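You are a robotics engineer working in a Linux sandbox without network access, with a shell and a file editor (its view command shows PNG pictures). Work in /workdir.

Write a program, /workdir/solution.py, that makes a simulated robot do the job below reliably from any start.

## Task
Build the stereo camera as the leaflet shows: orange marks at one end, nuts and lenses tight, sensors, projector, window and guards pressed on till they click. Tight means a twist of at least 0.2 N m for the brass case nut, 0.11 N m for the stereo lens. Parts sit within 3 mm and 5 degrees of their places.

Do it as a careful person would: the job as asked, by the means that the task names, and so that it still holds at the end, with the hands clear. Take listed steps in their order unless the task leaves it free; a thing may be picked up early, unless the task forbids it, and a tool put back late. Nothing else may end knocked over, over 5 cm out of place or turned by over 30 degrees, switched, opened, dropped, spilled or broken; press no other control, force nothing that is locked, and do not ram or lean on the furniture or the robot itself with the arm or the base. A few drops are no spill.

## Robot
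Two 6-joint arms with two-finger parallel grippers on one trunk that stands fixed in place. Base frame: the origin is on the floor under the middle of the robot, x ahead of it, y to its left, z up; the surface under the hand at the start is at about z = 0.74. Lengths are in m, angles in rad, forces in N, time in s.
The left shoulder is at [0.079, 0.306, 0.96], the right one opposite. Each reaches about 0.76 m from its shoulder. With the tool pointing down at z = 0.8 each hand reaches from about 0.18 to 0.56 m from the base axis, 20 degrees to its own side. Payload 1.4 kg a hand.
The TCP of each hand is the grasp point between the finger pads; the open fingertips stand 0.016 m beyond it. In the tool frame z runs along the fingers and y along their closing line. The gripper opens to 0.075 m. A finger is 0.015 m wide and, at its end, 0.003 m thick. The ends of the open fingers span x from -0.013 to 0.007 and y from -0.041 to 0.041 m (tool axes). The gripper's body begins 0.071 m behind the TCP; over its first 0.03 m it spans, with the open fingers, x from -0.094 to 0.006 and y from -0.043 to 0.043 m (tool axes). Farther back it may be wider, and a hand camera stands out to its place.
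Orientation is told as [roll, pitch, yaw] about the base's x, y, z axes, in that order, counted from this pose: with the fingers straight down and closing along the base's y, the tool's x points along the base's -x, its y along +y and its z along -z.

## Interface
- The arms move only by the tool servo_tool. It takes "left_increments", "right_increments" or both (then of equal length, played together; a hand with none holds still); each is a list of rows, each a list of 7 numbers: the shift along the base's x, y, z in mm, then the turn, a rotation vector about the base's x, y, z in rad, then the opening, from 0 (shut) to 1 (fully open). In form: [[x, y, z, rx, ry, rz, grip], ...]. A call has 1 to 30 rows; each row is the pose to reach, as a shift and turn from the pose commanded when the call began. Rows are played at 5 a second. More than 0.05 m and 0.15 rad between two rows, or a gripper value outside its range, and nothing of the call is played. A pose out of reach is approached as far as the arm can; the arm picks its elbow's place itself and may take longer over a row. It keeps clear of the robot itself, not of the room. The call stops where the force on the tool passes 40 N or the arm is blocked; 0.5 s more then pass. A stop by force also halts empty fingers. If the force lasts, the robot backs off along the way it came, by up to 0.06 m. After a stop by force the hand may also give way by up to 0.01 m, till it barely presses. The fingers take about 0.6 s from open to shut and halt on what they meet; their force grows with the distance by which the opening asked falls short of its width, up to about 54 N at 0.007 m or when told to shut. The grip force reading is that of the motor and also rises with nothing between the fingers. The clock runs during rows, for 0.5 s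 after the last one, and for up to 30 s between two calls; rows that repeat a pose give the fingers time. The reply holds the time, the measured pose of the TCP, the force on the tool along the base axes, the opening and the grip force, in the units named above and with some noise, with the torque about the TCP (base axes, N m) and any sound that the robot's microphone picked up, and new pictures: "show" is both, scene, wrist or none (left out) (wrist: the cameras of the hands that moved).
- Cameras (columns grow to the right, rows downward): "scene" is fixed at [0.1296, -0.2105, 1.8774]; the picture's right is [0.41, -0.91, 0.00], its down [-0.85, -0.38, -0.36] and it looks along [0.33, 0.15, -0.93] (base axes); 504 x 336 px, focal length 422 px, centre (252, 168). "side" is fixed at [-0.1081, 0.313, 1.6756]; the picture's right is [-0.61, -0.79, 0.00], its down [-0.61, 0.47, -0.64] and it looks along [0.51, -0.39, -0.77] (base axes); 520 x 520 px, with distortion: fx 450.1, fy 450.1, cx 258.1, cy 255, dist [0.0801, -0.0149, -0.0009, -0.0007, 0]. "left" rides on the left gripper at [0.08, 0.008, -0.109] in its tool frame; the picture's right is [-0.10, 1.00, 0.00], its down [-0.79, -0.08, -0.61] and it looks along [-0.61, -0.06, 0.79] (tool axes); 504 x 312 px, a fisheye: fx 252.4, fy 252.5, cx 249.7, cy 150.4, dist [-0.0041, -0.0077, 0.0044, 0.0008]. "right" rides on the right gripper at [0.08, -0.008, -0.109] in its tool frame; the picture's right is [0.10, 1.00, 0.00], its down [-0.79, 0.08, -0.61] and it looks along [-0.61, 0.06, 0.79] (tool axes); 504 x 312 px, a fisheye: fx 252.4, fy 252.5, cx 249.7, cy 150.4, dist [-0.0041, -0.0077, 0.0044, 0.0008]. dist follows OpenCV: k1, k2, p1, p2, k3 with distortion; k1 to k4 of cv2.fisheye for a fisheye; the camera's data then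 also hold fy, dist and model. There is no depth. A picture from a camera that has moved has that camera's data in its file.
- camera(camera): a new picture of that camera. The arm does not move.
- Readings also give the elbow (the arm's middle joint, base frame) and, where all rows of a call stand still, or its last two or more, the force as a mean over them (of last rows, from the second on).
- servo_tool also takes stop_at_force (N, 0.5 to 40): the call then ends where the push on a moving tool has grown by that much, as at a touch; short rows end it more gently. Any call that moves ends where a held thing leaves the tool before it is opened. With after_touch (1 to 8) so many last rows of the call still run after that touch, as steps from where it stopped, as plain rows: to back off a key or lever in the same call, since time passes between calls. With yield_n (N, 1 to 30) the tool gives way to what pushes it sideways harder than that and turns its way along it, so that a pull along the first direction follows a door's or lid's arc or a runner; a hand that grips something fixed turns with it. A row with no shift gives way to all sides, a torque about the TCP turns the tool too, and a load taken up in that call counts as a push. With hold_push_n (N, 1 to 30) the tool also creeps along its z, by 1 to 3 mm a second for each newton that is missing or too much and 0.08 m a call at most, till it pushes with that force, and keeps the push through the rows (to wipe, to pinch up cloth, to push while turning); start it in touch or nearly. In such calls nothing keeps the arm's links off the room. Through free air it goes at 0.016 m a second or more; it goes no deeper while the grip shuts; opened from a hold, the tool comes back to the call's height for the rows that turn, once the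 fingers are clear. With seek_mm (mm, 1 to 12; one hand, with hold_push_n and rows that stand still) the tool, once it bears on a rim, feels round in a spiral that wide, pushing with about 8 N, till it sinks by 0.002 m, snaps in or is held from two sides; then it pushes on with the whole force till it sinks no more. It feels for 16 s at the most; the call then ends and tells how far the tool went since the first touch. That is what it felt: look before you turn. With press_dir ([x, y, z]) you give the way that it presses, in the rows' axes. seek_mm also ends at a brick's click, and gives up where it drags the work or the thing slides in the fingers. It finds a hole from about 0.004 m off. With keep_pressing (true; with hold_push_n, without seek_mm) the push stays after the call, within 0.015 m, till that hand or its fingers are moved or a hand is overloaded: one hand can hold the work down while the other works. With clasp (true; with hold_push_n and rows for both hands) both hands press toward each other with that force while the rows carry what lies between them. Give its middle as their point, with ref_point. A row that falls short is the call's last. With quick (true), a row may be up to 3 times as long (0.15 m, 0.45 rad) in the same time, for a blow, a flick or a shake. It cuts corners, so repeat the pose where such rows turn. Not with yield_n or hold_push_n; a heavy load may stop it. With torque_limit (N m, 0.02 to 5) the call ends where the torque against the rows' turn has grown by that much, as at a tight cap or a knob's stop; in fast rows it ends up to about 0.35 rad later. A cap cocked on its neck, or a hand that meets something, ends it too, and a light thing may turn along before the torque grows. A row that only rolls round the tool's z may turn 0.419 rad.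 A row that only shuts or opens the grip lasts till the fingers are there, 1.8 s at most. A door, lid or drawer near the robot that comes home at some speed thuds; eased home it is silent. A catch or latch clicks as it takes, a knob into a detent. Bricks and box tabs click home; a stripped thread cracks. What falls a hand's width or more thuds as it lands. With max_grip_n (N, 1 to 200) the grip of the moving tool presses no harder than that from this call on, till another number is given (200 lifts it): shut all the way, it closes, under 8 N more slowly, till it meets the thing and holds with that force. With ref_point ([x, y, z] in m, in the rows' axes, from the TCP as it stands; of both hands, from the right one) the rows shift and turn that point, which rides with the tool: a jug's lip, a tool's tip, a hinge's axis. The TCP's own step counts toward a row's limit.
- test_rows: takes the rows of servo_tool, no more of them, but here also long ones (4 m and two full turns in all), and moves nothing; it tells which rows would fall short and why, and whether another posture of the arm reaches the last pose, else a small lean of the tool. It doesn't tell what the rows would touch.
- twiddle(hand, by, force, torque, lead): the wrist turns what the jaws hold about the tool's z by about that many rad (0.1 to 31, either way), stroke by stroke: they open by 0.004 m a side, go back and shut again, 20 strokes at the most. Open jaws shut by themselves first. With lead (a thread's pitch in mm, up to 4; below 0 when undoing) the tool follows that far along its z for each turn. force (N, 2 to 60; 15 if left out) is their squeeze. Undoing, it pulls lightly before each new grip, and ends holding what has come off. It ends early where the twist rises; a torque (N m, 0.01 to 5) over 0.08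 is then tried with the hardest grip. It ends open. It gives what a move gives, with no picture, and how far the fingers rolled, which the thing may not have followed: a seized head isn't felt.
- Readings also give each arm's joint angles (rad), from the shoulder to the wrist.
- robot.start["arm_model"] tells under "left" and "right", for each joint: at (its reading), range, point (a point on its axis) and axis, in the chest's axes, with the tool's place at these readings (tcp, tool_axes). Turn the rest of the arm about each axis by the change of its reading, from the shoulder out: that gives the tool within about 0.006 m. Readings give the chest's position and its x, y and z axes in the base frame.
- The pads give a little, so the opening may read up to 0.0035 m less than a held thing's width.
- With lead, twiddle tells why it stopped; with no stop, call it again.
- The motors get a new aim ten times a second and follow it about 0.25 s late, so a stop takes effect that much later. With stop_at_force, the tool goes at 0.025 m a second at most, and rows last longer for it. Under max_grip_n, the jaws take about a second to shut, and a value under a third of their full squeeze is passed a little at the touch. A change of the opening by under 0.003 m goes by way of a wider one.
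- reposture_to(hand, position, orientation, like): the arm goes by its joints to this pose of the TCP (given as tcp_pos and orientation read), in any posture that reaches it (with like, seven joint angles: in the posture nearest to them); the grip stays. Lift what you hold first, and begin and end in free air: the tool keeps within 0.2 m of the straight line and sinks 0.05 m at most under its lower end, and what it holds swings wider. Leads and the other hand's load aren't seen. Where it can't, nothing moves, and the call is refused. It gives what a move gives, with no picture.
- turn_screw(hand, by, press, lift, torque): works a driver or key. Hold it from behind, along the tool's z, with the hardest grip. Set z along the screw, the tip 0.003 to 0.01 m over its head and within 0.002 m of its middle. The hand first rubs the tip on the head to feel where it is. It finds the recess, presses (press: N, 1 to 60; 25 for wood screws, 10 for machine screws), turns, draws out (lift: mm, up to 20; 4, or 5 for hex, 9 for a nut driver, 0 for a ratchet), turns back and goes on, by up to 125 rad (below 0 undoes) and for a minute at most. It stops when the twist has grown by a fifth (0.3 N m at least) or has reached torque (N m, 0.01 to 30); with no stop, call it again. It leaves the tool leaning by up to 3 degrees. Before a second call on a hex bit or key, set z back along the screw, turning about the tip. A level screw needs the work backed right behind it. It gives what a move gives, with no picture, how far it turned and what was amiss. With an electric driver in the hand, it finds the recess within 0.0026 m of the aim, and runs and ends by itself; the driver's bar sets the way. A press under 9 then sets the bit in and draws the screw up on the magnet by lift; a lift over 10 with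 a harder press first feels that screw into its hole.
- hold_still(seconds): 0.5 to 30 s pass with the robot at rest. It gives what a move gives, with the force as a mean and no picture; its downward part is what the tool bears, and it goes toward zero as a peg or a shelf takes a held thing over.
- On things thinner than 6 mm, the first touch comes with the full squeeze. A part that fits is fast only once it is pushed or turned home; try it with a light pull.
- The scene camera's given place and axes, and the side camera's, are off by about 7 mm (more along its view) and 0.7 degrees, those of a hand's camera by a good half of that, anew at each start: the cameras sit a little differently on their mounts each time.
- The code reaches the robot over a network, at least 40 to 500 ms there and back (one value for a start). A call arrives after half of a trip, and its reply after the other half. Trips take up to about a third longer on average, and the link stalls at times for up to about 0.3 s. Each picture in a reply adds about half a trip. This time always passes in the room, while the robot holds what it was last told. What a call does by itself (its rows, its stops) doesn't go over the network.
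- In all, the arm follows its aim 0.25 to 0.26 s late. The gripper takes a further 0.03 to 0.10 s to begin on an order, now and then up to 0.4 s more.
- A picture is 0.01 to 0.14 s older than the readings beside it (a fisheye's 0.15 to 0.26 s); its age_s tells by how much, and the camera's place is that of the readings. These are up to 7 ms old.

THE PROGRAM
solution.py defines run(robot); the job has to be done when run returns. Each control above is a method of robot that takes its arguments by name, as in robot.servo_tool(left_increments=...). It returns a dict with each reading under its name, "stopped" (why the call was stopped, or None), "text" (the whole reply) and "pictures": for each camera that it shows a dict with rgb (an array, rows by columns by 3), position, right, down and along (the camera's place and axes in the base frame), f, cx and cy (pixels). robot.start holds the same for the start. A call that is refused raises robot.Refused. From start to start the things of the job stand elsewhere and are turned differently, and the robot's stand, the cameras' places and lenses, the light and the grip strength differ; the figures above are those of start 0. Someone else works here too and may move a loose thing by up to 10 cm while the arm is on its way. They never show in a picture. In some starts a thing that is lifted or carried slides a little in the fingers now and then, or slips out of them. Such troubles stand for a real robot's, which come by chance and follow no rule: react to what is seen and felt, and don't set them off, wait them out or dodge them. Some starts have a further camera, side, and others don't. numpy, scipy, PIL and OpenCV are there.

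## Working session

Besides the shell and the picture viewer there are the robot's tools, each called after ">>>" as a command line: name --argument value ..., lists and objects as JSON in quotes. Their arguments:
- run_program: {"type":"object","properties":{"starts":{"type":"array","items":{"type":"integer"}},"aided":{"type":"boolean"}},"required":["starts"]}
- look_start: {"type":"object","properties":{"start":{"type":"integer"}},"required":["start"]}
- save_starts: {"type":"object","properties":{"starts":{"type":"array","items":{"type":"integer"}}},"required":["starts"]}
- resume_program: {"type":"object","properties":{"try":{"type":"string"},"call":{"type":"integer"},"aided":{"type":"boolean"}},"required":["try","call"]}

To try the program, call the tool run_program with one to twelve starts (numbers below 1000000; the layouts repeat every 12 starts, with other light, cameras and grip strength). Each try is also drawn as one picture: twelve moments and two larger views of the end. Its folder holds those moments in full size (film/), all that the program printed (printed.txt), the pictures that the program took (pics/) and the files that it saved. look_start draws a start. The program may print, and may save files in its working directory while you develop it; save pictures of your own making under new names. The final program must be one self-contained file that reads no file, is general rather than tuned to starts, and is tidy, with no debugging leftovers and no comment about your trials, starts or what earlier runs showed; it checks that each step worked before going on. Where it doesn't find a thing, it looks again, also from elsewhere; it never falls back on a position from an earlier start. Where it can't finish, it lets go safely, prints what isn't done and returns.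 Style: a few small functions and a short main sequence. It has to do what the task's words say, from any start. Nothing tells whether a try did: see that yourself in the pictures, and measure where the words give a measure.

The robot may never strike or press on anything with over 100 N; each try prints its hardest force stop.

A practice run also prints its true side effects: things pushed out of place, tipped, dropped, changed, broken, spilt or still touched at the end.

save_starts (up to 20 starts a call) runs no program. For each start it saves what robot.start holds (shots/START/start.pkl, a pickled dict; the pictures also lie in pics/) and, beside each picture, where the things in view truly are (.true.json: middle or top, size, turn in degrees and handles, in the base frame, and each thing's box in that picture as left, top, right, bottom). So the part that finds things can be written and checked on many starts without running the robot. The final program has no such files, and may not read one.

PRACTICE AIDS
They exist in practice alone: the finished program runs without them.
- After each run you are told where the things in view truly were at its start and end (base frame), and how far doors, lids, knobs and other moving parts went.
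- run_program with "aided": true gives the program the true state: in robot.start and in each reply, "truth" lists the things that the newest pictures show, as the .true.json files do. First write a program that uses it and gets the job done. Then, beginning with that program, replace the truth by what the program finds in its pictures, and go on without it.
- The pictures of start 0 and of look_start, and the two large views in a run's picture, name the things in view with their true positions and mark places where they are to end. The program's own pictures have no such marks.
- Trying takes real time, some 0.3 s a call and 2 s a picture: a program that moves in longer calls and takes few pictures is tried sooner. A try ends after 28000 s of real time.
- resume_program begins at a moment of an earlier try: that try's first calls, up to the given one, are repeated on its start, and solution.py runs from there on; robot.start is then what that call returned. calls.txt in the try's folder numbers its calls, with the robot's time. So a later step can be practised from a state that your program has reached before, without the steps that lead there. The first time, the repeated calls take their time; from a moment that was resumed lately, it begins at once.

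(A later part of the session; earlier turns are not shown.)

```bash
cd /workdir; cat dev/dbg.py dev/tumble.py dev/drop.py dev/mock.py
```

```text
# ======== development only
import pickle, time, sys, traceback
np.set_printoptions(precision=1, suppress=True, linewidth=200)
LOG = open('log.txt', 'w', buffering=1)
def say(*a): print(f"#{len(REC.log) - 1} {REC.clock:.0f}s", *a, file=LOG)
def tell(*a, **k): say(*a); BRIEF.append(' '.join(map(str, a)))
BRIEF = []
class Rec:
    def __init__(s, robot):
        s.r = robot; s.log = [('start', {}, {**robot.start, 'pictures': {c: {a: b for a, b in p.items() if a != 'rgb'} for c, p in (robot.start.get('pictures') or {}).items()}}, {})]
        s.start = robot.start; s.Refused = robot.Refused; s.cell = None; s.truth = robot.start.get('truth'); s.clock = 0; s.truth_at = 0; s.plate_true = None
    def __getattr__(s, n):
        f = getattr(s.r, n)
        def g(**k):
            t0 = time.time(); o = f(**k); s.log.append((n, k, {**o, 'pictures': {c: {a: b for a, b in p.items() if a != 'rgb'} for c, p in (o.get('pictures') or {}).items()}}, dict(wall=(t0, time.time()), cpu=time.process_time())))
            s.clock = o.get('clock', s.clock)
            if o.get('pictures') and 'truth' in o:
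                s.truth = o['truth']; s.truth_at = len(s.log) - 1
                for t in s.truth:
                    if t['name'].endswith('plate'): s.plate_true = truthT(t); s.plate_true[2, 3] = TABLE_Z
            keys = ('clock', 'left', 'right', 'chest', 'stops so far')
            extra = [l for l in o.get('text', '').split('\n') if l.strip() and (not l.startswith(keys) or 'reach' in l)]
            if o.get('stopped') or extra: say('   !!', o.get('stopped'), ' | '.join(extra)[:300])
            if o.get('stopped') and not ('torque_limit' in k and 'torque' in o['stopped']) or o.get('heard') and 'snap' not in o['heard']: BRIEF.append(f"#{len(s.log)-1}!{str(o.get('stopped'))[:30]}/{o.get('heard')}")
            return o
        return g
    def note(s, **k): s.log[-1][3].update(k)
    def save(s): pickle.dump(s.log, open('log.pkl', 'wb'))
def truthT(t): return upright([*t['centre'][:2], t['foot_top_z'][0]], math.radians(t['yaw']))
def truth_of(thing):
    c = [t for t in REC.truth or [] if t['name'].split()[-1] == thing.kind]
    if not c: return None
    t = min(c, key=lambda t: np.linalg.norm(np.array(t['centre']) - thing.position))
    return t if np.linalg.norm(np.array(t['centre']) - thing.position) < .08 else None
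def tr(thing):
    t = truth_of(thing); p = REC.plate_true
    if t is None or p is None: return 'T?' if REC.truth else ''
    l = apply(inverse(p), np.array([*t['centre'][:2], t['foot_top_z'][0]])) * 1000
    return f"T[{l[0]:.0f} {l[1]:.0f} {l[2]:.0f} y{math.degrees(wrapped(math.radians(t['yaw']) - yaw_of(p))):.0f} t{t['tilt']}]"
def bel(thing):
    p = REC.cell.the('plate'); l = inverse(p.pose) @ thing.pose if p else thing.pose
    return f"{thing.kind} B[{l[0,3]*1000:.1f} {l[1,3]*1000:.1f} {l[2,3]*1000:.1f} y{math.degrees(yaw_of(l)):.1f} t{math.degrees(lean_of(l)):.1f}]{tr(thing)}"
def state(arm):
    o = arm.reply; h = arm.hand; d = difference(arm.reading, arm.command)[:3] * 1000; s = stance_of(h, arm.pose)
    return f"{h[0]}({s[0]:.3f} {s[1]:.3f} {s[2]:.3f} y{math.degrees(s[3]):.0f} t{math.degrees(s[4]):.0f}) lag{d.round(1)} F{np.array(o[h+'_wrist_force'])} Mz{o[h+'_wrist_torque'][2]:.2f} w{o[h+'_gripper_width']*1000:.1f}"
def wrap(owner, name):
    def deco(f):
        old = owner[name] if isinstance(owner, dict) else getattr(owner, name)
        def g(*a, **k): return f(old, *a, **k)
        owner.__setitem__(name, g) if isinstance(owner, dict) else setattr(owner, name, g)
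    return deco
G = globals(); MATCHES = []
@wrap(Match, '__init__')
def _(old, m, *a): old(m, *a); MATCHES[:] = [m]
@wrap(G, 'recognise')
def _(old, picture, thing, things):
    r = old(picture, thing, things); m = MATCHES[0]
    if r is not None:
        REC.log[-1][3].setdefault('matches', []).append(dict(kind=thing.kind, hand=picture.camera.parent.hand, T=m.T, expected=m.expected, score=m.score, count=m.count, ok=r, pixels=getattr(m, 'pixels', np.zeros((0, 2))).astype(np.float32), agrees=getattr(m, 'agrees', np.zeros(0, bool)), held=thing.parent is picture.camera.parent, mount=picture.camera.local))
    return r
@wrap(Cell, '__init__')
def _(old, cell, robot): REC.cell = cell; old(cell, robot)
@wrap(Cell, 'look')
def _(old, cell, arm, *a):
    found = old(cell, arm, *a); ms = REC.log[-1][3].get('matches', [])
    REC.note(hand=arm.hand, pose=arm.pose.copy(), camera=arm.camera.pose.copy(), things=[(t.kind, t.pose.copy(), getattr(t.parent, 'kind', getattr(t.parent, 'hand', None))) for t in cell.things], where=sys._getframe(2).f_code.co_name)
    say('  look', sys._getframe(2).f_code.co_name, state(arm), bel(arm.held or FOCUS[0]) if arm.held or FOCUS[0] in cell.things else '', ' '.join(f"{m['kind'][:3]}{'*' * m['held']}{'' if m['ok'] else '!'}{m['score']*100:.0f}/{m['count']}" for m in ms))
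    return found
FOCUS = [None]
@wrap(Cell, 'admit')
def _(old, cell, s, match): t = old(cell, s, match); say('admit', bel(t), t.position[:2].round(3).tolist(), f'q{s.quality:.2f} s{match.score:.2f}'); return t
@wrap(G, 'identify')
def _(old, views, spot):
    r = old(views, spot); at = [i for i, e in enumerate(REC.log) if e[3].get('where') == 'scan_long'][-3:]
    c = [t for t in REC.truth or [] if t['name'].split()[-1] in MODELS and math.dist(t['centre'][:2], spot[:2]) < 0.025]
    t = min(c, key=lambda t: math.dist(t['centre'][:2], spot[:2])) if c else None
    oracle = ORACLE.get('pose') if ORACLE and math.dist(MODELS[ORACLE['kind']].middle_at(ORACLE['pose'])[:2], spot[:2]) < 0.03 else None
    REC.note(inspect=dict(at=at, spot=spot, fallen=ORACLE.get('kind', '---'), result=tuple(r), truth=t, oracle=oracle))
    wrong = t and (t['name'].split()[-1] != r.kind or abs(t['tilt'] - math.degrees(lean_of(r.pose))) > 30 and not (r.kind == 'spacer' and t['tilt'] > 150))
    off = '' if oracle is None else f' off{math.degrees(math.acos(np.clip(oracle[:3, 2] @ r.pose[:3, 2], -1, 1))):.0f}'
    say('INSPECT', spot.round(3).tolist(), r.kind, round(math.degrees(lean_of(r.pose))), f'q{r.quality:.2f}', t and (t['name'], t['tilt']), off)
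    BRIEF.append(f"(i {r.kind[:3]}{'/' * round(lean_of(r.pose) / 1.57)}{r.quality * 100:.0f}" + (f" WRONG {t['name'].split()[-1][:3]}{t['tilt']}" if wrong else '' if t or not REC.truth else ' none') + off + ')')
    return r
ORACLE = {}
@wrap(Cell, 'forget')
def _(old, cell, thing):
    if thing in cell.things: say('forget', bel(thing), sys._getframe(2).f_code.co_name)
    old(cell, thing)
@wrap(Cell, 'get_bearings')
def _(old, cell):
    old(cell); n = collections.Counter(t.kind for t in cell.things)
    tell(f'found@{REC.clock:.0f}s', {k: n[k] for k in COUNTS if n[k] != COUNTS[k]} or 'all')
@wrap(Arm, 'calibrate_camera')
def _(old, arm): old(arm); say('calibrate', arm.hand, arm.calibrated, round(MATCHES[0].score, 2))
@wrap(G, 'pick_up')
def _(old, cell, c):
    FOCUS[0] = c.thing; say('PICK', bel(c.thing), c.arm.hand, f'merit {c.merit:.2f} grip x{c.grip.x*1000:.0f}'); old(cell, c); say('picked', state(c.arm), bel(c.thing)); BRIEF.append(c.thing.kind[:3] + ':' + c.arm.hand[0])
@wrap(G, 'set_down')
def _(old, cell, arm, place): say('SET DOWN', place[:2, 3].round(3).tolist(), round(math.degrees(yaw_of(place)))); BRIEF.append('>' + '/' * round(lean_of(place) / 1.57)); old(cell, arm, place)
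@wrap(G, 'try_entry')
def _(old, cell, arm, seat, *a): r = old(cell, arm, seat, *a); say('entry', r, a[-2] * 1000, a[-1]); BRIEF[-1] += '+' if r else '-'; return r
@wrap(G, 'push_home')
def _(old, cell, arm, seat): old(cell, arm, seat); r = not seat.step.clicks and seat.height(arm.held) < seat.thread + (3.5 if seat.long else 2.2) * MM; say('home', r, 'click' * arm.clicked); BRIEF[-1] += 'c' if arm.clicked else 'h' if r else 'x'
@wrap(G, 'is_seated')
def _(old, cell, arm, thing, *a): r = old(cell, arm, thing, *a); say('SEATED', r, bel(thing)); BRIEF[-1] += '' if r else '?'; return r
@wrap(G, 'screw_down')
def _(old, cell, thing, *a): r = old(cell, thing, *a); say('SCREWED', round(r, 2), bel(thing)); BRIEF[-1] += f' T{r:.1f}'; return r
@wrap(Trouble, '__init__')
def _(old, e, *a): old(e, *a); tell(f'<#{len(REC.log)-1} {a[0]}>')
@wrap(G, 'run')
def _(old, robot):
    global REC
    REC = Rec(robot); t0 = time.time()
    try: old(REC)
    except BaseException: traceback.print_exc(file=LOG); raise
    finally: REC.save(); print(' '.join(BRIEF)[:1500], f'| {REC.clock:.0f}s, wall {time.time()-t0:.0f}, cpu {time.process_time():.0f}')

# ======== experiment: lay each kind of small part down, turn it upside down, lose it, and set it up again
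class Tumble(Holds):
    def __init__(s, arms, thing, obstacles):
        s.thing, s.obstacles = thing, obstacles
        s.ways = list(itertools.product(arms, [FallenGrip(thing.kind)], FALLEN_TILTS))
        s.first, s.taking = s.rate(thing.pose[None], 10 * MM, obstacles)
def turn_to(cell, thing, k):
    holds = Tumble(cell.arms, thing, cell.others(thing))
    if k is None: place = way_up(cell, holds)
    else:
        goals = cell.free_places(thing, range(0, 360, 30) if k == 1 else [0], k, 0.05)
        last = holds.rate(goals, 12 * MM, holds.obstacles)[0]; value = np.minimum(holds.first, last).max(0)
        place = goals[np.argmax(np.minimum(value, 0.5) - holds.detour(goals) + 0.1 * RNG.random(len(goals)))]
    carry = holds.carry(*holds.rate_place(place))
    if carry.merit < 0: raise Trouble('no way')
    pick_up(cell, carry); set_down(cell, carry.arm, place); ORACLE.update(kind=thing.kind, pose=thing.pose.copy())
def body(robot):
    global RNG
    RNG = np.random.default_rng(int(robot.start['pictures']['left']['rgb'].sum()))
    cell = Cell(robot); persist(cell, 'plate', Cell.get_bearings); loose = cell.loose
    for kind in RNG.permutation(['sensor', 'projector', 'spacer', 'nut', 'lens', 'window', 'guard']).tolist():
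        try:
            cell.loose = loose; ORACLE.clear(); BRIEF.append('\n' + kind)
            thing = max(cell.loose(kind), key=lambda t: Tumble(cell.arms, t, cell.others(t)).first.max())
            rest = [t.middle for t in cell.loose(kind) if t is not thing]
            cell.loose = lambda k: [t for t in loose(k) if all(math.dist(t.middle, m) > 0.02 for m in rest)]
            for k in (1, 2)[:1 if kind == 'spacer' else 2]:
                cell.inspect(thing.middle, kind); old = thing
                thing = min(cell.small_parts(), key=lambda t: math.dist(t.middle, old.middle))
                if thing.kind != kind or thing.pose[:3, 2] @ old.pose[:3, 2] < 0.5 or math.dist(thing.middle, old.middle) > .02:
                    if math.dist(thing.middle, old.middle) < .02: cell.forget(thing)
                    thing = cell.add(kind, old.pose, 3, 50)
                turn_to(cell, thing, k)
            cell.forget(thing); cell.fallen.add(kind); BRIEF.append(f'LOST@{REC.clock:.0f}')
            for _ in range(5):
                cell.find(kind); thing = cell.loose(kind)[0]
                if not thing.quarters: break
                try: turn_to(cell, thing, None)
                except Moved: free_hands(cell)
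            BRIEF.append(f'UP@{REC.clock:.0f}')
        except (Trouble, ValueError):
            with contextlib.suppress(Trouble): free_hands(cell)
def run(robot):
    global REC
    REC = Rec(robot); t0 = time.time()
    try: body(REC)
    except BaseException: traceback.print_exc(file=LOG); raise
    finally: REC.save(); print(' '.join(BRIEF)[:2500], f'| {REC.clock:.0f}s, wall {time.time()-t0:.0f}, cpu {time.process_time():.0f}')

# ======== fault injection: the test opens the fingers during a carry, to exercise the recovery
DROPS = {}
@wrap(G, 'hover_over')
def _(old, cell, arm, seat):
    if not DROPS:
        rng = np.random.default_rng(int(abs(np.sum(REC.start['left_tcp_pos']) * 1e4 + REC.start['pictures']['left']['rgb'].sum())))
        DROPS.update({k: rng.random() for k in rng.permutation(['sensor', 'projector', 'spacer', 'nut', 'lens', 'window', 'guard', 'shell', 'board'])[:4]}, none=0)
    if seat.step.kind in DROPS:
        r = DROPS.pop(seat.step.kind); thing = arm.held
        poses = list(paced(arm, cell.route(arm, seat.tool(thing, seat.hover)), 0.12))
        k = min(len(poses) - 2, 5 + int(r * 1000) % 4); tip = r < 0.6 and not seat.long
        if tip:
            s = stance_of(arm.hand, poses[2]); s[2] += 0.01; s2 = s.copy(); s2[4] += 0.75
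            arm.follow(paced(arm, [stance_of(arm.hand, arm.pose), s, s2], 0.12), rest=1); rest = [pose_of(s2)] * 3
        else:
            arm.follow(poses[:k]); rest = poses[k:k + 3]
        tell(f'[DROP {thing.kind} {"tipped" * tip}]')
        arm.opening = min(0.075, arm.width + 0.02); arm.follow(rest, rest=1)
        arm.opening = 0; arm.follow([shifted(arm.pose, UP * 0.02)], rest=3)
    old(cell, arm, seat)
exec(open('/workdir/dev/core.py').read())
import time,os
STIFFNESS=STIFFNESS*1e4
def layout(s):
    f=f'/workdir/dev/layout{s}.pkl'
    if not os.path.exists(f):
        T={}
        for e in load(f'016_start{36+s}'):
            for t in e[2].get('truth',[]):
                if t['name'].split()[-1] in MODELS: T[t['name'],round(t['centre'][0],2),round(t['centre'][1],2)]=t
        pickle.dump(list(T.values()),open(f,'wb'))
    return pickle.load(open(f,'rb'))
class Mock:
    class Refused(Exception): pass
    def __init__(s,n):
        s.start=pickle.load(open(f'/workdir/shots/{n}/start.pkl','rb'));s.T={h:read_pose(s.start,h) for h in SIDE};s.clock=0;s.calls=0;s.w=0;s.mz=0;s.worst=(9,);s.pics=0;s.clip=(0,)
    def servo_tool(s,show='none',quick=False,**k):
        h='left' if 'left_increments' in k else 'right';rows=np.array(k[h+'_increments']);assert 1<=len(rows)<=30
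        d=np.diff(np.vstack([np.zeros(7),rows]),axis=0);m=3 if quick else 1
        assert np.linalg.norm(d[:,:3],axis=1).max()<=50*m and np.linalg.norm(d[:,3:6],axis=1).max()<=.15*m+.01,d
        stop=None
        if 'torque_limit' in k:
            s.strokes+=1
            if s.strokes>2: rows=rows[:3];stop='torque'
        Ts=np.array([stepped(s.T[h],r[:6]*[MM,MM,MM,1,1,1]) for r in rows]);T=s.T[h]=Ts[-1];s.clock+=len(rows)/5+1;s.calls+=1;s.pics+=show!='none'
        arm=s.cell.arms[h=='right'];w=rows[-1,6]*.075
        if w==0: w=s.w
        c=clearance(hand_points(w),Ts,s.cell.others(arm.held,s.target)).min()
        if c<s.worst[0]: s.worst=(round(c*1000,1)/1000,s.target and s.target.kind,[sys._getframe(k).f_code.co_name for k in (3,5,6)],min((clearance(hand_points(w),Ts,[t]).min(),t.kind) for t in s.cell.others(arm.held,s.target))[1],clearance(hand_points(w),Ts,[]).min().round(3),np.argmin(clearance(hand_points(w),Ts,s.cell.others(arm.held,s.target))),len(Ts),stance_of(h,Ts[0]),stance_of(h,Ts[-1]),w)
        return {'stopped':stop,'text':'',h+'_tcp_pos':T[:3,3],h+'_orientation':Rotation.from_matrix(T[:3,:3]@TOOL_DOWN).as_euler('xyz'),h+'_gripper_width':w,h+'_joint angles':np.insert(backward(h,T),2,0),h+'_wrist_torque':[0,0,s.mz]}
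Cell.look=Cell.scan=Cell.scan_long=lambda self,arm,reach=0:{t:1 for t in self.things}
def inspect(self,spot,fallen):
    for t in self.things: t.inspected=True
Cell.inspect=inspect
_play=Arm.play
def play(s,commands,**k):
    d=max(np.linalg.norm(forward(s.hand,np.clip(backward(s.hand,c),JOINT_LOW,JOINT_HIGH))[0][:3,3]-c[:3,3]) for c in commands)
    if d>R.clip[0]: R.clip=(round(d,3),R.target and R.target.kind,[sys._getframe(k).f_code.co_name for k in (2,3,4)])
    _play(s,commands,**k)
Arm.play=play
Arm.calibrate_camera=lambda self:None
_init=Cell.__init__
def init(self,robot):
    _init(self,robot);robot.cell=self;robot.target=None
    for t in robot.layout:
        T=truthT(t);T[2,3]=TABLE_Z;T=T@MODELS[t['name'].split()[-1]].resting(robot.fall(t));T[:2,3]+=robot.jitter(t);th=Thing(self.belief,t['name'].split()[-1],None,T,spread(0,0));self.things.append(th)
Cell.__init__=init
_pick=pick_up
def pick_up(cell,c):
    R.w=c.grip.width-MM;R.target=c.thing;print(f' {c.thing.kind[:3]}:{c.arm.hand[0]}{c.merit:.1f}',end='',flush=True);_pick(cell,c)
_sd=set_down
def set_down(cell,arm,place): print(f'>({place[0,3]:.2f},{place[1,3]:.2f},{np.degrees(yaw_of(place)):.0f}{"/"*round(lean_of(place)/1.57)})',end='');_sd(cell,arm,place)
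_te=try_entry
def try_entry(cell,arm,seat,*a):
    if seat.step.kind=='projector': print('{',*[np.degrees(stance_of(arm.hand,seat.tool(arm.held,0,t))[3:]).round() for t in (a[1][0],a[1][-1])],end='}')
    _te(cell,arm,seat,*a);arm.nudge(np.r_[-UP*.002,0,0,0]);return True
_ph=push_home
def push_home(cell,arm,seat): arm.clicked=True;return _ph(cell,arm,seat)
_ti=tighten
def tighten(cell,thing,seat):
    w=widest_stroke(cell.arms,thing.kind,seat.pose[:3,3],cell.others(thing));print(f'[{w[0].hand[0]}{np.degrees(w[2]-w[3]):.0f}]',end='');thing.local=inverse(thing.parent.pose)@seat.pose;R.strokes=0;_ti(cell,thing,seat)
_so=Holds.stopover
def stopover(s,places,*a): v,p=_so(s,places,*a);print(f' <{len(places)} src{s.first.max():.1f} v{v:.2f}>',end='');return v,p
Holds.stopover=stopover
Trouble.__init__=lambda s,m:(print(' TROUBLE',m,end=''),Exception.__init__(s,m))[1]
for n in map(int,sys.argv[1:]):
    R=Mock(n%12);R.layout=layout(n%12);rng=np.random.default_rng(n);t0=time.time()
    R.jitter=lambda t:0;R.fall=lambda t:rng.integers(2 if 'spacer' in t['name'] else 3)*(n>=100 and t['name'].split()[-1] not in LONG_KINDS)
    print(n,len(R.layout),end='');run(R);print('\n    clock',round(R.clock),'calls',R.calls,'pics',R.pics,'cpu',round(time.time()-t0),'clip',R.clip,'worst',R.worst)
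```

```bash
cd /workdir; cat dev/src/b_shapes.py dev/src/c_vision.py
```

```text
# ---------------------------------------------------------------- what the things look like

TABLE_GREY, BEIGE, BLACK, LILAC = (165, 165, 165), (215, 212, 200), (45, 45, 48), (135, 135, 165)
ORANGE, GREEN, BLUE, RED = (225, 110, 50), (45, 110, 60), (20, 70, 140), (205, 40, 35)
GOLD, CREAM, STEEL, WHITE = (200, 160, 55), (205, 198, 175), (180, 180, 180), (200, 200, 195)
STUD_X, LENS_X, SINK_X = 116, 62, 30


def box(x, y, half_x, half_y, bottom, top, colour, edges="tbs"):
    """Sizes in mm; edges names those worth looking for: top, bottom, sides."""
    return False, (x, y, half_x, half_y, bottom, top), colour, edges


def cylinder(x, radius, bottom, top, colour, edges="tbs"):
    return True, (x, 0, radius, radius, bottom, top), colour, edges


def disc(x, radius, height, colour):
    return cylinder(x, radius, height - 0.05, height + 0.05, colour, "t")


class Model:
    """A thing as upright boxes and cylinders, with the origin in the middle of its foot."""

    def __init__(self, *shapes):
        rounds, sizes, colours, self.edge_kinds = zip(*shapes)
        self.round, self.colour = np.array(rounds), np.array(colours, float)
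        self.middle, self.half, self.heights = np.split(np.array(sizes) * MM, 3, axis=1)
        self.extent = (np.abs(self.middle) + self.half).max(0)
        self.height = self.heights.max()
        self.radius = math.hypot(*self.extent, self.height / 2)
        self.rims = [self._rim(i) for i in range(len(shapes))]
        self.outline = np.array([[*point, z] for (rim, _), heights in zip(self.rims, self.heights) for point in rim[::4] for z in heights])
        levels = [MM] if self.extent[0] > 0.1 else [MM, self.height]
        self.footprint = np.array(list(itertools.product(*(np.linspace(-e, e, int(e / 0.006) + 2) for e in self.extent), levels)))

    def middle_at(self, T):
        return apply(T, UP * self.height / 2)

    def resting(self, quarters, yaw=0.0):
        """Its pose over the origin when it stands (0), lies on its side (1) or is upside down (2)."""
        R = rotation(UP * yaw) @ rotation([0, quarters * math.pi / 2, 0])
        return pose(R, UP * (self.extent[0] if quarters == 1 else self.height / 2) - R @ UP * self.height / 2)

    def _rim(self, i):
        half = self.half[i]
        if self.round[i]:
            angles = np.linspace(0, 2 * math.pi, max(16, int(half[0] * 4700)), endpoint=False)
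            c, s = np.cos(angles), np.sin(angles)
            return self.middle[i] + half * np.c_[c, s], np.c_[-s, c]
        points, directions = [], []
        for along, sign in itertools.product(np.eye(2), (-1, 1)):
            length = half @ along
            steps = np.linspace(-1, 1, int(np.clip(length / MM, 3, 60))) * max(length - 1.5 * MM, length / 2)
            points.append(self.middle[i] + np.outer(steps, along) + sign * half * (1 - along))
            directions.append(np.tile(along, (len(steps), 1)))
        return np.vstack(points), np.vstack(directions)

    def _posts(self, i, eye):
        if not self.round[i]:
            return self.middle[i] + self.half[i] * np.array([[1, 1], [1, -1], [-1, 1], [-1, -1]])
        x, y = eye[:2] - self.middle[i]
        angles = math.atan2(y, x) + np.array([1, -1]) * math.acos(min(1, self.half[i, 0] / math.hypot(x, y, 1e-9)))
        return self.middle[i] + self.half[i] * np.c_[np.cos(angles), np.sin(angles)]

    def edges(self, eye):
        """Points on the edges, the edges' directions and the shapes that they belong to."""
        rows = []
        for i, (kinds, (bottom, top), (rim, along)) in enumerate(zip(self.edge_kinds, self.heights, self.rims)):
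            ones = np.ones(len(rim))
            rows += [np.c_[rim, z * ones, along, 0 * ones, i * ones] for k, z in (("t", top), ("b", bottom)) if k in kinds]
            if "s" in kinds:
                levels = np.linspace(bottom, top, max(2, int((top - bottom) * 750)) + 2)[1:-1]
                rows.append([[*post, z, *UP, i] for post in self._posts(i, eye) for z in levels])
        rows = np.vstack(rows)
        return rows[:, :3], rows[:, 3:6], rows[:, 6].astype(int)

    def cast(self, eye, rays, up=UP):
        """For each ray the depth (9 for a miss), the shape and the colour that it hits, with the light coming from up."""
        rays = np.where(np.abs(rays) < 1e-9, 1e-9, rays)
        low, high = ((z - eye[2]) / rays[:, 2:] for z in self.heights.T)
        offset = self.middle - eye[:2]
        (mid_x, span_x), (mid_y, span_y) = (
            (offset[:, k] / rays[:, k, None], self.half[:, k] / np.abs(rays[:, k, None])) for k in (0, 1))
        flat, toward = (rays[:, :2] ** 2).sum(1, keepdims=True), rays[:, :2] @ offset.T
        square = toward ** 2 - flat * ((offset ** 2).sum(1) - self.half[:, 0] ** 2)
        root = np.sqrt(np.maximum(square, 0))
        enter = np.where(self.round, np.where(square > 0, (toward - root) / flat, 9), np.maximum(mid_x - span_x, mid_y - span_y))
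        leave = np.where(self.round, (toward + root) / flat, np.minimum(mid_x + span_x, mid_y + span_y))
        depth = np.maximum(enter, np.minimum(low, high))
        depth = np.where((depth > 0) & (depth <= np.minimum(leave, np.maximum(low, high))), depth, 9)
        shape, depth = depth.argmin(1), depth.min(1)
        outward = (eye[:2] + depth[:, None] * rays[:, :2] - self.middle[shape]) / self.half[shape]
        outward = np.where(self.round[shape, None], outward, np.trunc(1.001 * outward))
        facing = np.where(enter[np.arange(len(rays)), shape] == depth, outward @ up[:2].round(), -np.sign(rays[:, 2]) * up[2].round())
        colour = self.colour[shape] * (0.7 + 0.3 * np.sqrt(facing.clip(0, 1)))[:, None]
        return depth, np.where(depth < 9, shape, -1), np.where(depth[:, None] < 9, colour, TABLE_GREY)

    def distance(self, points):
        """How far points lie from the thing; below zero inside it."""
        offset = np.abs(points[..., None, :2] - self.middle)
        beside = np.where(self.round, np.hypot(offset[..., 0], offset[..., 1]) - self.half[:, 0], (offset - self.half).max(-1))
        z = points[..., None, 2]
        return np.maximum(beside, np.maximum(z - self.heights[:, 1], self.heights[:, 0] - z)).min(-1)


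ENDS = (-1, 1)
LONG_KINDS = ("plate", "shell", "board")
CORNERS = list(itertools.product(ENDS, ENDS))
MODELS = {
    "plate": Model(
        box(0, 0, 153.6, 39.5, 0, 6, BEIGE, "t"), box(0, 0, 132, 28, 6.4, 14.3, BLACK),
        box(0, 0, 94.8, 13.75, 14.3, 17.3, LILAC, "t"), box(-105.1, 0, 6.75, 23.8, 14.3, 14.5, ORANGE, "t"),
        *[cylinder(e * STUD_X, 6.6, 14.3, 17.1, STEEL, "t") for e in ENDS],
        *[cylinder(e * STUD_X, 3, 17.1, 60, (130, 130, 130), "s") for e in ENDS],
        *[box(e * 123.5, f * 32.3, 9, 3.3, 6, 12.2, BEIGE, "t") for e, f in CORNERS],
        *[box(e * 136.4, f * 26, 3.3, 9.6, 6, 12.2, BEIGE, "t") for e, f in CORNERS]),
    "board": Model(
        box(0, 0, 125, 22, 0.8, 2, GREEN, "tb"), box(-102.8, 0, 6.4, 22, 2, 2.1, ORANGE, "t"),
        *[box(x, 0, half, half, 2, 7.3, CREAM, "t") for x, half in ((0, 7.6), (-LENS_X, 5.6), (LENS_X, 5.6))],
        *[box(e * SINK_X, 0, 7.8, 14, 2, 18, (125, 125, 128), "s") for e in ENDS]),
    "shell": Model(
        box(0, 0, 132, 28, 1, 30.5, BLUE), box(-96.5, 0, 6.4, 24.7, 30.5, 30.7, ORANGE, "t"),
        *[cylinder(e * LENS_X, 17.4, 30.5, 38, STEEL, "t") for e in ENDS],
        *[disc(e * LENS_X, 12.9, 38, (50, 60, 80)) for e in ENDS]),
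    "sensor": Model(
        box(0, 0, 13.8, 13.8, 0, 14.5, BLACK), box(0, 0, 8.9, 8.9, 14.5, 16.1, GOLD, "t"),
        box(0, 0, 6.5, 6.5, 16.1, 16.2, (70, 135, 140), "t"), box(0, 0, 6, 6, -0.05, 0, (25, 25, 25), "")),
    "projector": Model(
        cylinder(0, 14.3, 0, 16.1, RED), cylinder(0, 8.2, 16.1, 18.7, RED, "t"), disc(0, 5.9, 19.1, (60, 60, 60)),
        cylinder(0, 9.5, -0.05, 0, (165, 25, 20), "")),
    "spacer": Model(cylinder(0, 6.9, 0, 20.9, WHITE), *[disc(0, 3.6, z, (70, 68, 60)) for z in (0, 20.9)]),
    "nut": Model(
        cylinder(0, 11.8, 5.3, 14.7, GOLD), cylinder(0, 8.3, 0, 5.3, GOLD, "bs"), *[disc(0, 3.2, z, (90, 65, 15)) for z in (0, 14.7)]),
    "window": Model(cylinder(0, 14, 4.8, 16, BLACK), cylinder(0, 8.7, 0, 4.8, BLACK, "bs"), disc(0, 13, 16.8, (118, 72, 74))),
    "lens": Model(cylinder(0, 15, 5.7, 39, BLACK), cylinder(0, 11.5, 0, 5.7, (110, 110, 110), "bs"), disc(0, 13.8, 39.5, (95, 95, 105))),
    "guard": Model(
        cylinder(0, 21, 0, 45.2, (200, 200, 200), "bs"), cylinder(0, 21, 45.2, 47.9, (55, 55, 55), "tb"),
        disc(0, 14.5, 48.1, (100, 100, 100)), disc(0, 18, 0, (120, 120, 120))),
}

# One finger's outline in the tool frame, y counted from its pad: down the outer side, round the tip, up the inner side.
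FINGER = np.array([
    [6.6, 16.5, -32.8], [6.7, 10.2, -17.7], [6.6, 7.5, -10.7], [6.6, 4.7, 5.4], [6.8, 2.6, 16], [6, 0, 16],
    [-4.1, 0, 15.8], [-15.1, 0, 4.4], [-24.9, 0.5, -6.5], [-44.6, 1.8, -28.3]]) * MM
PAD = np.array([-2.5, 0, 10]) * MM  # where the pads bear
FINGER_ROOT = np.array([[-90, 2, -71], [6.6, 0, -75], [6.6, 30, -75], [6.6, 29, -58]]) * MM


def on_both_fingers(points, opening):
    one = points + [0, opening / 2, 0]
    return np.stack([one, one * [1, -1, 1]])


# ---------------------------------------------------------------- pictures

# Edge points of a model, their pixels and normals, the colour step across them, and whether that may be reversed.
Edges = collections.namedtuple("Edges", "points pixels normals contrast either_way")


class Picture:
    """One picture with its lens, and a mask of where the hand's own fingers are in the way."""

    def __init__(self, data, camera):
        self.rgb, self.camera, self.up, self.lens = data["rgb"], camera, camera.pose[2, :3], data.get("dist")
        self.fisheye = data.get("model") == "fisheye"
        self.focal, self.centre = np.array([data["f"], data.get("fy", data["f"])]), np.array([data["cx"], data["cy"]])
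        self.light = cv2.GaussianBlur((self.rgb / np.float32(160)) ** 2, (0, 0), 0.6)
        self.hidden = np.zeros(self.rgb.shape[:2], np.uint8)

    def _spread(self, value):
        """The lens's radial distortion at an angle (fisheye) or a radius."""
        k, square = self.lens, value ** 2
        if k is None:
            return 1.0
        return 1 + square * (k[0] + square * (k[1] + square * (k[2] + square * k[3] if self.fisheye else k[4])))

    def project(self, points):
        """Pixels of points that are given in the camera's frame."""
        radius = np.hypot(points[..., :1], points[..., 1:2]) + 1e-12
        angle = np.arctan2(radius, points[..., 2:])
        value = angle if self.fisheye else np.tan(np.minimum(angle, 1.0))
        return points[..., :2] / radius * value * self._spread(value) * self.focal + self.centre

    def rays(self, pixels):
        flat = (np.asarray(pixels, float) - self.centre) / self.focal
        value = radius = np.linalg.norm(flat, axis=-1, keepdims=True) + 1e-12
        for _ in range(5):
            value = radius / self._spread(value)
        angle = value if self.fisheye else np.arctan(value)
        return np.concatenate([flat / radius * np.sin(angle), np.cos(angle)], -1)

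    def hide_fingers(self, opening):
        tool = inverse(self.camera.local)
        for outline in on_both_fingers(np.vstack([FINGER, FINGER_ROOT]), opening):
            ring = np.linspace(outline, np.roll(outline, 1, 0), 6).reshape(-1, 3)
            cv2.fillConvexPoly(self.hidden, cv2.convexHull(self.project(apply(tool, ring)).round().astype(np.int32)), 1)
        self.hidden[235:, 130:370] = 1
        self.hidden = cv2.dilate(self.hidden, np.ones((5, 5)))

    def shows(self, pixels):
        rows, columns = self.hidden.shape
        x, y = pixels.round().astype(int).T
        inside = (x > 3) & (x < columns - 4) & (y > 3) & (y < rows - 4)
        return inside & (self.hidden[y * inside, x * inside] == 0)

    def normals(self, T, points, directions):
        pixels = self.project(apply(T, points))
        along = self.project(apply(T, points + directions * 1e-4)) - pixels
        return pixels, along[:, ::-1] * [-1, 1] / (np.linalg.norm(along, axis=1, keepdims=True) + 1e-12)

    def sensitivity(self, T, points):
        """The points' pixels, and how these move with a small motion of the thing at T."""
        pixels = self.project(apply(T, points))
        return pixels, np.stack([self.project(apply(T @ twist(e * 1e-5), points)) - pixels for e in np.eye(6)], -1) / 1e-5

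    def find_edges(self, edges, reach):
        """Along each normal, the offset and strength of the nearest step of the expected colour."""
        steps = np.arange(-reach - 1, reach + 1.01, 0.5)
        places = (edges.pixels[:, None] + steps[:, None] * edges.normals[:, None]).astype(np.float32)
        profile = cv2.remap(self.light, places, None, cv2.INTER_CUBIC, borderMode=cv2.BORDER_REPLICATE)
        profile = 80 * (profile * edges.contrast[:, None] / np.sqrt(np.abs(profile.mean((1, 2), keepdims=True)) + 0.02)).sum(2)
        slope, steps = profile[:, 2:] - profile[:, :-2], steps[2:-2]
        slope[edges.either_way] = np.abs(slope[edges.either_way])
        before, here, after = slope[:, :-2], slope[:, 1:-1], slope[:, 2:]
        merit = np.where((here >= before) & (here > after) & (here > 4), np.sqrt(np.abs(here)) * np.exp(-(steps / reach) ** 2), 0)
        best = np.arange(len(merit)), merit.argmax(1)
        fraction = (before - after)[best] / np.minimum((before - 2 * here + after)[best], -1e-6)
        return steps[best[1]] + np.clip(fraction / 4, -0.5, 0.5), here[best] * (merit[best] > 0)

    def search(self, edges, reach, turns):
        """The edges' pixels after the shift and turn that lay them best on the picture."""
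        _, pixels, normals, contrast, either_way = edges
        smooth = cv2.GaussianBlur(self.rgb.astype(np.float32), (0, 0), 1.2)
        gradient = np.stack([cv2.Sobel(smooth, -1, 1, 0, scale=1 / 8), cv2.Sobel(smooth, -1, 0, 1, scale=1 / 8)], 2)
        gradient[self.hidden > 0] = 0
        some = np.linspace(0, len(pixels) - 1, min(len(pixels), 200)).astype(int)
        grid = np.arange(-reach, reach + 0.1, 2)
        shifts, middle = np.stack(np.meshgrid(grid, grid), -1).reshape(-1, 1, 2), pixels.mean(0)
        best_score, best = -1, pixels
        for turn in turns:
            R = rotation(UP * turn)[:2, :2]
            turned, across = (pixels - middle) @ R.T + middle, normals[some] @ R.T
            x, y = np.moveaxis((turned[some] + shifts).round().astype(int).clip(0, np.array(smooth.shape[1::-1]) - 1), -1, 0)
            gx, gy = np.einsum("snkc,nc->ksn", gradient[y, x], contrast[some].astype(np.float32))
            edge = gx * across[:, 0] + gy * across[:, 1]
            edge = np.maximum(np.where(either_way[some], np.abs(edge), edge) - np.abs(gx * across[:, 1] - gy * across[:, 0]), 0)
            scores = (edge / (edge + 6)).mean(1)
            if scores.max() > best_score:
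                best_score, best = scores.max(), turned + shifts[scores.argmax()]
        return best


def visible_edges(picture, model, T, others):
    """The model's edges that show with some contrast when it is at T in the camera's frame."""
    eye, up = inverse(T)[:3, 3], picture.up @ T[:3, :3]
    points, directions, owners = model.edges(eye)
    pixels, normals = picture.normals(T, points, directions)
    points, directions, pixels, normals, owners = (a[picture.shows(pixels)] for a in (points, directions, pixels, normals, owners))
    rays = picture.rays(pixels + np.array([-0.15, 0.15, -1.6, 1.6])[:, None, None] * normals).reshape(-1, 3) @ T[:3, :3]
    depth, shape, colour = model.cast(eye, rays, up)
    for other, relative in others:
        other_depth, _, other_colour = other.cast(apply(relative, eye), rays @ relative[:3, :3].T, relative[:3, :3] @ up)
        nearer = other_depth < depth
        depth[nearer], shape[nearer], colour[nearer] = other_depth[nearer], -1, other_colour[nearer]
    depth, shape, colour = (a.reshape(4, len(points), *a.shape[1:]) for a in (depth, shape, colour))
    step = colour[1] - colour[0]
    size = np.linalg.norm(step, axis=1)
    keep = ((size > 30) & (shape[:2] == owners).any(0)
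            & (depth[:2].min(0) > np.linalg.norm(points - eye, axis=1) - 2 * MM - 4 * MM * directions[:, 2])
            & (np.linalg.norm(colour[2:] - colour[:2], axis=2).max(0) < 0.45 * size))
    hue = step[keep] - 0.5 * step[keep].mean(1, keepdims=True)
    return Edges(points[keep], pixels[keep], normals[keep], hue / np.linalg.norm(hue, axis=1, keepdims=True), size[keep] < 100)


def finger_edges(picture, opening, T):
    """The same for the two dark fingers of the hand that carries the camera."""
    counts = [10, 10, 8, 8, 3, 4, 6, 8, 10]
    outline = np.vstack([np.linspace(a, b, n + 2)[1:-1] for a, b, n in zip(FINGER, FINGER[1:], counts)])
    directions = on_both_fingers(np.repeat(np.diff(FINGER, axis=0), counts, 0), 0) * [[[1]], [[-1]]]
    points = on_both_fingers(outline, opening).reshape(-1, 3)
    pixels, normals = picture.normals(T, points, directions.reshape(-1, 3))
    return Edges(points, pixels, normals, np.full(points.shape, 3 ** -0.5), np.zeros(len(points), bool))


class Match:
    """Lays a thing's edges on a picture, starting from an expected pose in the camera with this covariance."""

    def __init__(self, picture, edges_at, expected, covariance):
        self.picture, self.edges_at, self.expected, self.prior = picture, edges_at, expected, np.linalg.inv(covariance)
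        self.T, self.count, self.score = expected, 0, 0.0
        edges = edges_at(expected)
        self.in_view = len(edges.points)
        if self.in_view < 12:
            return
        motion = picture.sensitivity(expected, edges.points)[1]
        self.doubt, twisting = (np.sqrt(np.einsum("nki,ij,nkj->n", m, covariance, m).mean()) for m in (motion, motion - motion.mean(0)))
        if self.doubt > 2.5:
            self._seek(edges, self.doubt, twisting)
        for reach in (4, 3, 2, 1.5, 1.5)[0 if self.doubt > 2.5 else 1:]:
            self._snap(reach)
        if self.doubt > 2.5 and self.score < 0.85 and self.in_view > 150:
            first = vars(self).copy()
            if self.doubt > 4 and self.count > 100:
                self._seek(edges_at(self.T), max(self.doubt, 10), twisting)
            for reach in (8, 6, 4, 3, 2, 1.5, 1.5):
                self._snap(reach)
            if self.count < 1.15 * first["count"] or self.score < first["score"] + 0.08:
                vars(self).update(first)

    def _solve(self, motion, misses, weights):
        self.information, pull = (motion.T * weights) @ motion, (motion.T * weights) @ misses
        step = np.linalg.solve(self.information + self.prior, pull - self.prior @ untwist(inverse(self.expected) @ self.T))
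        self.T, self.pull = self.T @ twist(step), pull - self.information @ step

    def _seek(self, edges, doubt, twisting):
        size = edges.pixels.std(0)
        turn = min(0.1, 1.5 * twisting / np.linalg.norm(size))
        turns = np.linspace(-turn, turn, 1 + 2 * min(3, int(turn * size.max() / 1.5))) * (turn * size.max() > 1.5)
        targets = self.picture.search(edges, min(2 * round(doubt + 1), 40), turns)
        for _ in range(2):
            pixels, motion = self.picture.sensitivity(self.T, edges.points)
            self._solve(motion.reshape(-1, 6), (targets - pixels).ravel(), 2 / len(pixels))

    def _snap(self, reach):
        edges = self.edges_at(self.T)
        points, pixels, normals = edges[:3]
        if len(points) < 12:
            self.count, self.score = 0, 0.0
            return
        offsets, strength = self.picture.find_edges(edges, reach)
        targets = pixels + offsets[:, None] * normals
        for _ in range(3):
            pixels, motion = self.picture.sensitivity(self.T, points)
            misses = ((targets - pixels) * normals).sum(1)
            weights = 4 * strength / (strength + 10) / (1 + (misses / (0.3 * reach)) ** 2) ** (1 if reach > 2 else 2)
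            self._solve((motion * normals[:, :, None]).sum(1), misses, weights)
        self.pixels, self.agrees = pixels, (strength > 0) & (np.abs(misses) < 0.8)
        self.points = points[self.agrees]
        self.count, self.score = self.agrees.sum(), self.agrees.mean()
```

```bash
cd /workdir; cat dev/src/d_belief.py; cat dev/sub.py; ls runs | tail -30; cat dev/lg.sh
```

```text
# ---------------------------------------------------------------- what is believed, and how surely

def spread(shift, turn, frame=np.eye(4)):
    """The covariance of a pose, from deviations in mm and mrad along and about the axes of a frame."""
    root = adjoint(frame) * np.r_[np.broadcast_to(shift, 3), np.broadcast_to(turn, 3)] * MM
    return root @ root.T


def on_table(shift, turn, T):
    """The same for a thing that can only slide and turn on the table."""
    return spread([shift, shift, 0.05], [0.2, 0.2, turn], pose(T[:3, :3].T, np.zeros(3)))


class Belief:
    """One Kalman filter over the arms' errors and the poses of the cameras and things."""

    def __init__(self):
        self.members, self.covariance = [], np.zeros((0, 0))

    def add(self, member, doubt):
        size = len(self.covariance)
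        self.members.append(member)
        self.covariance = block_diag(self.covariance, doubt)
        return np.arange(size, len(self.covariance))

    def remove(self, member):
        self.members.remove(member)
        self.covariance = np.delete(np.delete(self.covariance, member.span, 0), member.span, 1)
        for other in self.members:
            other.span = other.span - len(member.span) * (other.span > member.span[0])

    def loosen(self, span, doubt):
        self.covariance[np.ix_(span, span)] += doubt

    def rewrite(self, span, rows):
        """Makes these errors the given linear function of all errors."""
        self.covariance[span] = rows @ self.covariance
        self.covariance[:, span] = self.covariance @ rows.T

    def reset(self, span, doubt):
        self.rewrite(span, np.zeros((len(span), len(self.covariance))))
        self.loosen(span, doubt)

    def learn(self, rows, information, evidence):
        """Takes in a measurement of rows @ errors, given in information form."""
        linked = self.covariance @ rows.T
        gain = linked @ np.linalg.inv(np.eye(len(rows)) + information @ rows @ linked)
        self.covariance -= gain @ information @ linked.T
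        self.covariance = (self.covariance + self.covariance.T) / 2
        for member in self.members:
            member.correct(gain[member.span] @ evidence)

    def rows(self, frame):
        """How the errors move a frame, as a small motion in the base frame."""
        rows = np.zeros((6, len(self.covariance)))
        while frame is not None:
            rows[:, frame.span] = frame.sensitivity()
            frame = frame.parent
        return rows

    def relative_rows(self, frame, seen_from):
        return adjoint(inverse(frame.pose)) @ (self.rows(frame) - self.rows(seen_from))


class Thing:
    """A frame that stands on the table (no parent) or rides on a hand or on another thing."""

    def __init__(self, belief, kind, parent, local, doubt):
        self.belief, self.kind, self.model, self.parent, self.local = belief, kind, MODELS.get(kind), parent, local
        self.span, self.fast, self.looks, self.inspected = belief.add(self, doubt), kind == "plate", 0, False

    @property
    def pose(self):
        return self.local if self.parent is None else self.parent.pose @ self.local

    @property
    def position(self):
        return self.pose[:3, 3]

    @property
    def middle(self):
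        return self.model.middle_at(self.pose)

    @property
    def quarters(self):
        """By how many quarter turns the thing has fallen over."""
        return round(lean_of(self.pose) / (math.pi / 2))

    @property
    def slack(self):
        """How the thing may have moved unnoticed: nudged on the table, slid between the pads, or not down on its seat."""
        if self.fast or not self.model:
            return spread(0, 0)
        if self.parent is None:
            return on_table(3, 30, self.pose)
        if isinstance(self.parent, Linkage):
            return self.in_pads(0.5, 60) + spread([0, 0, 4], 0, pose(self.pose[:3, :3].T, np.zeros(3)))
        return spread([2, 2, 3], 2 / max(self.model.radius, 0.03))

    def in_pads(self, shift, turn):
        """The covariance of a held thing that slides and turns between the pads. Only long things are seen to turn."""
        turns = [8, turn, 8] if self.kind in LONG_KINDS else 3
        return spread([shift, 0.2, shift], turns, inverse(self.local) @ upright(PAD))

    def sensitivity(self):
        return adjoint(self.pose)

    def correct(self, error):
        self.local = self.local @ twist(error)

    def loosen(self, doubt):
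        self.belief.loosen(self.span, doubt)

    def put(self, parent, local, doubt):
        """Forgets where the thing was."""
        self.belief.reset(self.span, doubt)
        self.parent, self.local, self.looks, self.inspected = parent, local, 0, False

    def hand_to(self, parent):
        """From now on the thing rides on this parent, from where it is."""
        self.belief.rewrite(self.span, self.belief.relative_rows(self, parent))
        self.parent, self.local = parent, self.pose if parent is None else inverse(parent.pose) @ self.pose


class Linkage:
    """Where an arm's tool truly is. Each joint has an offset, sag, backlash, give under load and a drifting rest,
    and the whole arm sits a little twisted on its shoulder."""

    parent = None
    USUAL_POSTURE = np.array([0, 1.2, 1.0, 0.7, 1.57, 0])
    DRIFT = spread(0.7, 2.5)

    def __init__(self, belief, hand, joints):
        self.belief, self.hand, self.joints = belief, hand, joints
        self.span, self.last_way, self.strain = belief.add(self, np.zeros((36, 36))), np.zeros(6), np.zeros(6)
        self.unlearn()

    def unlearn(self):
        self.errors = np.outer([0, 0, 0, -0.06, 0, 0], np.ones(6))
        self.belief.reset(self.span, block_diag(spread([20, 30, 30], 45), spread([2, 5, 5], 6), spread([2, 1, 1], 2),
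                                                spread(40, 40), self.DRIFT, spread(10, 20)))
        self.correct(np.zeros(36))

    def _factors(self, joints, strain):
        return 1, joints - self.USUAL_POSTURE, self.last_way, strain, 1

    def _joint_error(self, joints, strain=0):
        return sum(error * factor for error, factor in zip(self.errors, self._factors(joints, strain)))

    def correct(self, error):
        self.errors = self.errors + error.reshape(6, 6)
        mount = upright(shoulder(self.hand))
        self.base = mount @ twist(self.errors[5]) @ inverse(mount)
        tool, self.motions = forward(self.hand, self.joints + self._joint_error(self.joints, self.strain))
        self.pose = self.base @ tool

    def sensitivity(self):
        motions = adjoint(self.base) @ self.motions
        return np.hstack([motions * factor for factor in self._factors(self.joints, self.strain)]
                         + [adjoint(self.base @ upright(shoulder(self.hand)))])

    def read(self, joints, strain):
        change, self.joints, self.strain = joints - self.joints, joints, strain
        self.last_way = np.clip(self.last_way + change / 0.004, -1, 1)
        kept, span = math.exp(-np.linalg.norm(change) / 0.6), self.span[24:30]
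        self.belief.rewrite(span, kept * np.eye(len(self.belief.covariance))[span])
        self.belief.loosen(span, self.DRIFT * (1 - kept ** 2))
        self.errors[4] *= kept
        self.correct(np.zeros(36))

    def doubt(self):
        self.belief.loosen(self.span[24:30], 16 * self.DRIFT)

    def joints_for(self, T):
        """The readings at which the tool truly has one or many poses."""
        joints = backward(self.hand, inverse(self.base) @ T)
        return joints - self._joint_error(joints)


def overlap(camera, a, b):
    """Whether two things may cover each other in the camera's view."""
    views = [thing.middle - camera.position for thing in (a, b)]
    distances = np.linalg.norm(views, axis=1)
    widths = np.arcsin(np.minimum(1, np.array([a.model.radius, b.model.radius]) / distances))
    return math.acos(np.clip(views[0] @ views[1] / distances.prod(), -1, 1)) < widths.sum()


def picture_bias(match, factor):
    """Covariance of the error that blur and an imperfect model leave in a fitted pose; the factor is for its depth and turn."""
    middle, sizes = match.points.mean(0), 3 * match.points.std(0) + MM
    eye = inverse(match.T)[:3, 3] - middle
    pixel = np.linalg.norm(eye) / match.picture.focal[0]
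    turns = 0.3 * factor * pixel / np.maximum(np.roll(sizes, 1), np.roll(sizes, 2))
    covariance = np.diag(np.r_[np.full(3, 0.2 * pixel), turns] ** 2)
    covariance[:3, :3] += np.outer(eye, eye) * turns.min() ** 2
    return adjoint(upright(middle)) @ covariance @ adjoint(upright(middle)).T


def believe(match, thing, bias=None):
    """Takes a match in. Where it is too far off for the belief, the thing is taken to have moved within its slack."""
    belief, camera = thing.belief, match.picture.camera
    rows, miss = belief.relative_rows(thing, camera), untwist(inverse(thing.pose) @ camera.pose @ match.T)

    def weighed(factor):
        error = (picture_bias(match, factor) if bias is None else bias) + np.eye(6) * (0.05 * np.linalg.norm(miss[:3])) ** 2
        damping = np.linalg.inv(np.eye(6) + match.information @ error)
        return damping @ match.information, damping @ (match.pull + match.information @ miss)

    in_hand = thing.parent is camera.parent and thing.kind not in LONG_KINDS  # its picture, and so its error, is always the same
    information, evidence = weighed(3 if in_hand else 1)
    expected = rows @ belief.covariance @ rows.T + 1e-12 * np.eye(6)
    unmoved, moved = (evidence @ np.linalg.solve(np.linalg.inv(doubt) + information, evidence) for doubt in (expected, expected + thing.slack))
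    thing.looks += 1
    if moved - unmoved > 20:
        thing.loosen(thing.slack)
        thing.looks = 1
    belief.learn(rows, *weighed(3 * thing.looks if in_hand else 1))


def recognise(picture, thing, things):
    """Looks for a thing where it is believed to be, and learns from it. Returns how well it shows, or None if it is out of view."""
    belief, world = thing.belief, thing.pose
    T, rows = inverse(picture.camera.pose) @ world, belief.relative_rows(thing, picture.camera)
    others = [(other.model, inverse(other.pose) @ world) for other in things
              if other is not thing and overlap(picture.camera, thing, other)]

    def matched(slack):
        covariance = 3 * rows @ belief.covariance @ rows.T + spread(0.3, 2) + slack
        return Match(picture, lambda at: visible_edges(picture, thing.model, at, others), T, covariance)

    match = matched(thing.slack)
    if match.in_view < 20:
        return None
    if thing.parent is picture.camera.parent:
        unmoved = matched(0)
        match = match if match.score > max(0.7, unmoved.score + 0.1) and match.count > 1.15 * unmoved.count else unmoved
    if match.score < (0.72 if thing.fast and match.doubt > 4 else 0.55) or match.count < 18:
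        return 0
    believe(match, thing)
    return match.score
def sub(f,pairs):
    f=f if '/' in f else '/workdir/dev/src/'+f
    s=open(f).read()
    for a,b in pairs:
        assert s.count(a)>=1,(f,a)
        s=s.replace(a,b)
    open(f,'w').write(s)
021_start82
021_start83
022_start79
023_start79
024_start79
025_start84
025_start85
025_start86
025_start87
025_start88
025_start89
025_start90
025_start91
025_start92
025_start93
025_start94
025_start95
026_start91
027_start100
027_start102
027_start103
027_start106
027_start115
027_start96
027_start97
027_start98
028_start120
028_start121
028_start122
028_start124
#!/bin/bash
# lg.sh run from to [grep -v pattern]
awk -v a=$2 -v b=$3 '{n=substr($1,2)+0} n>=a && n<=b' /workdir/runs/$1*/log.txt | grep -v "${4:-^$}" | sed 's/   look / /; s/\[ */[/g; s/  */ /g' | cut -c1-${W:-230}
```

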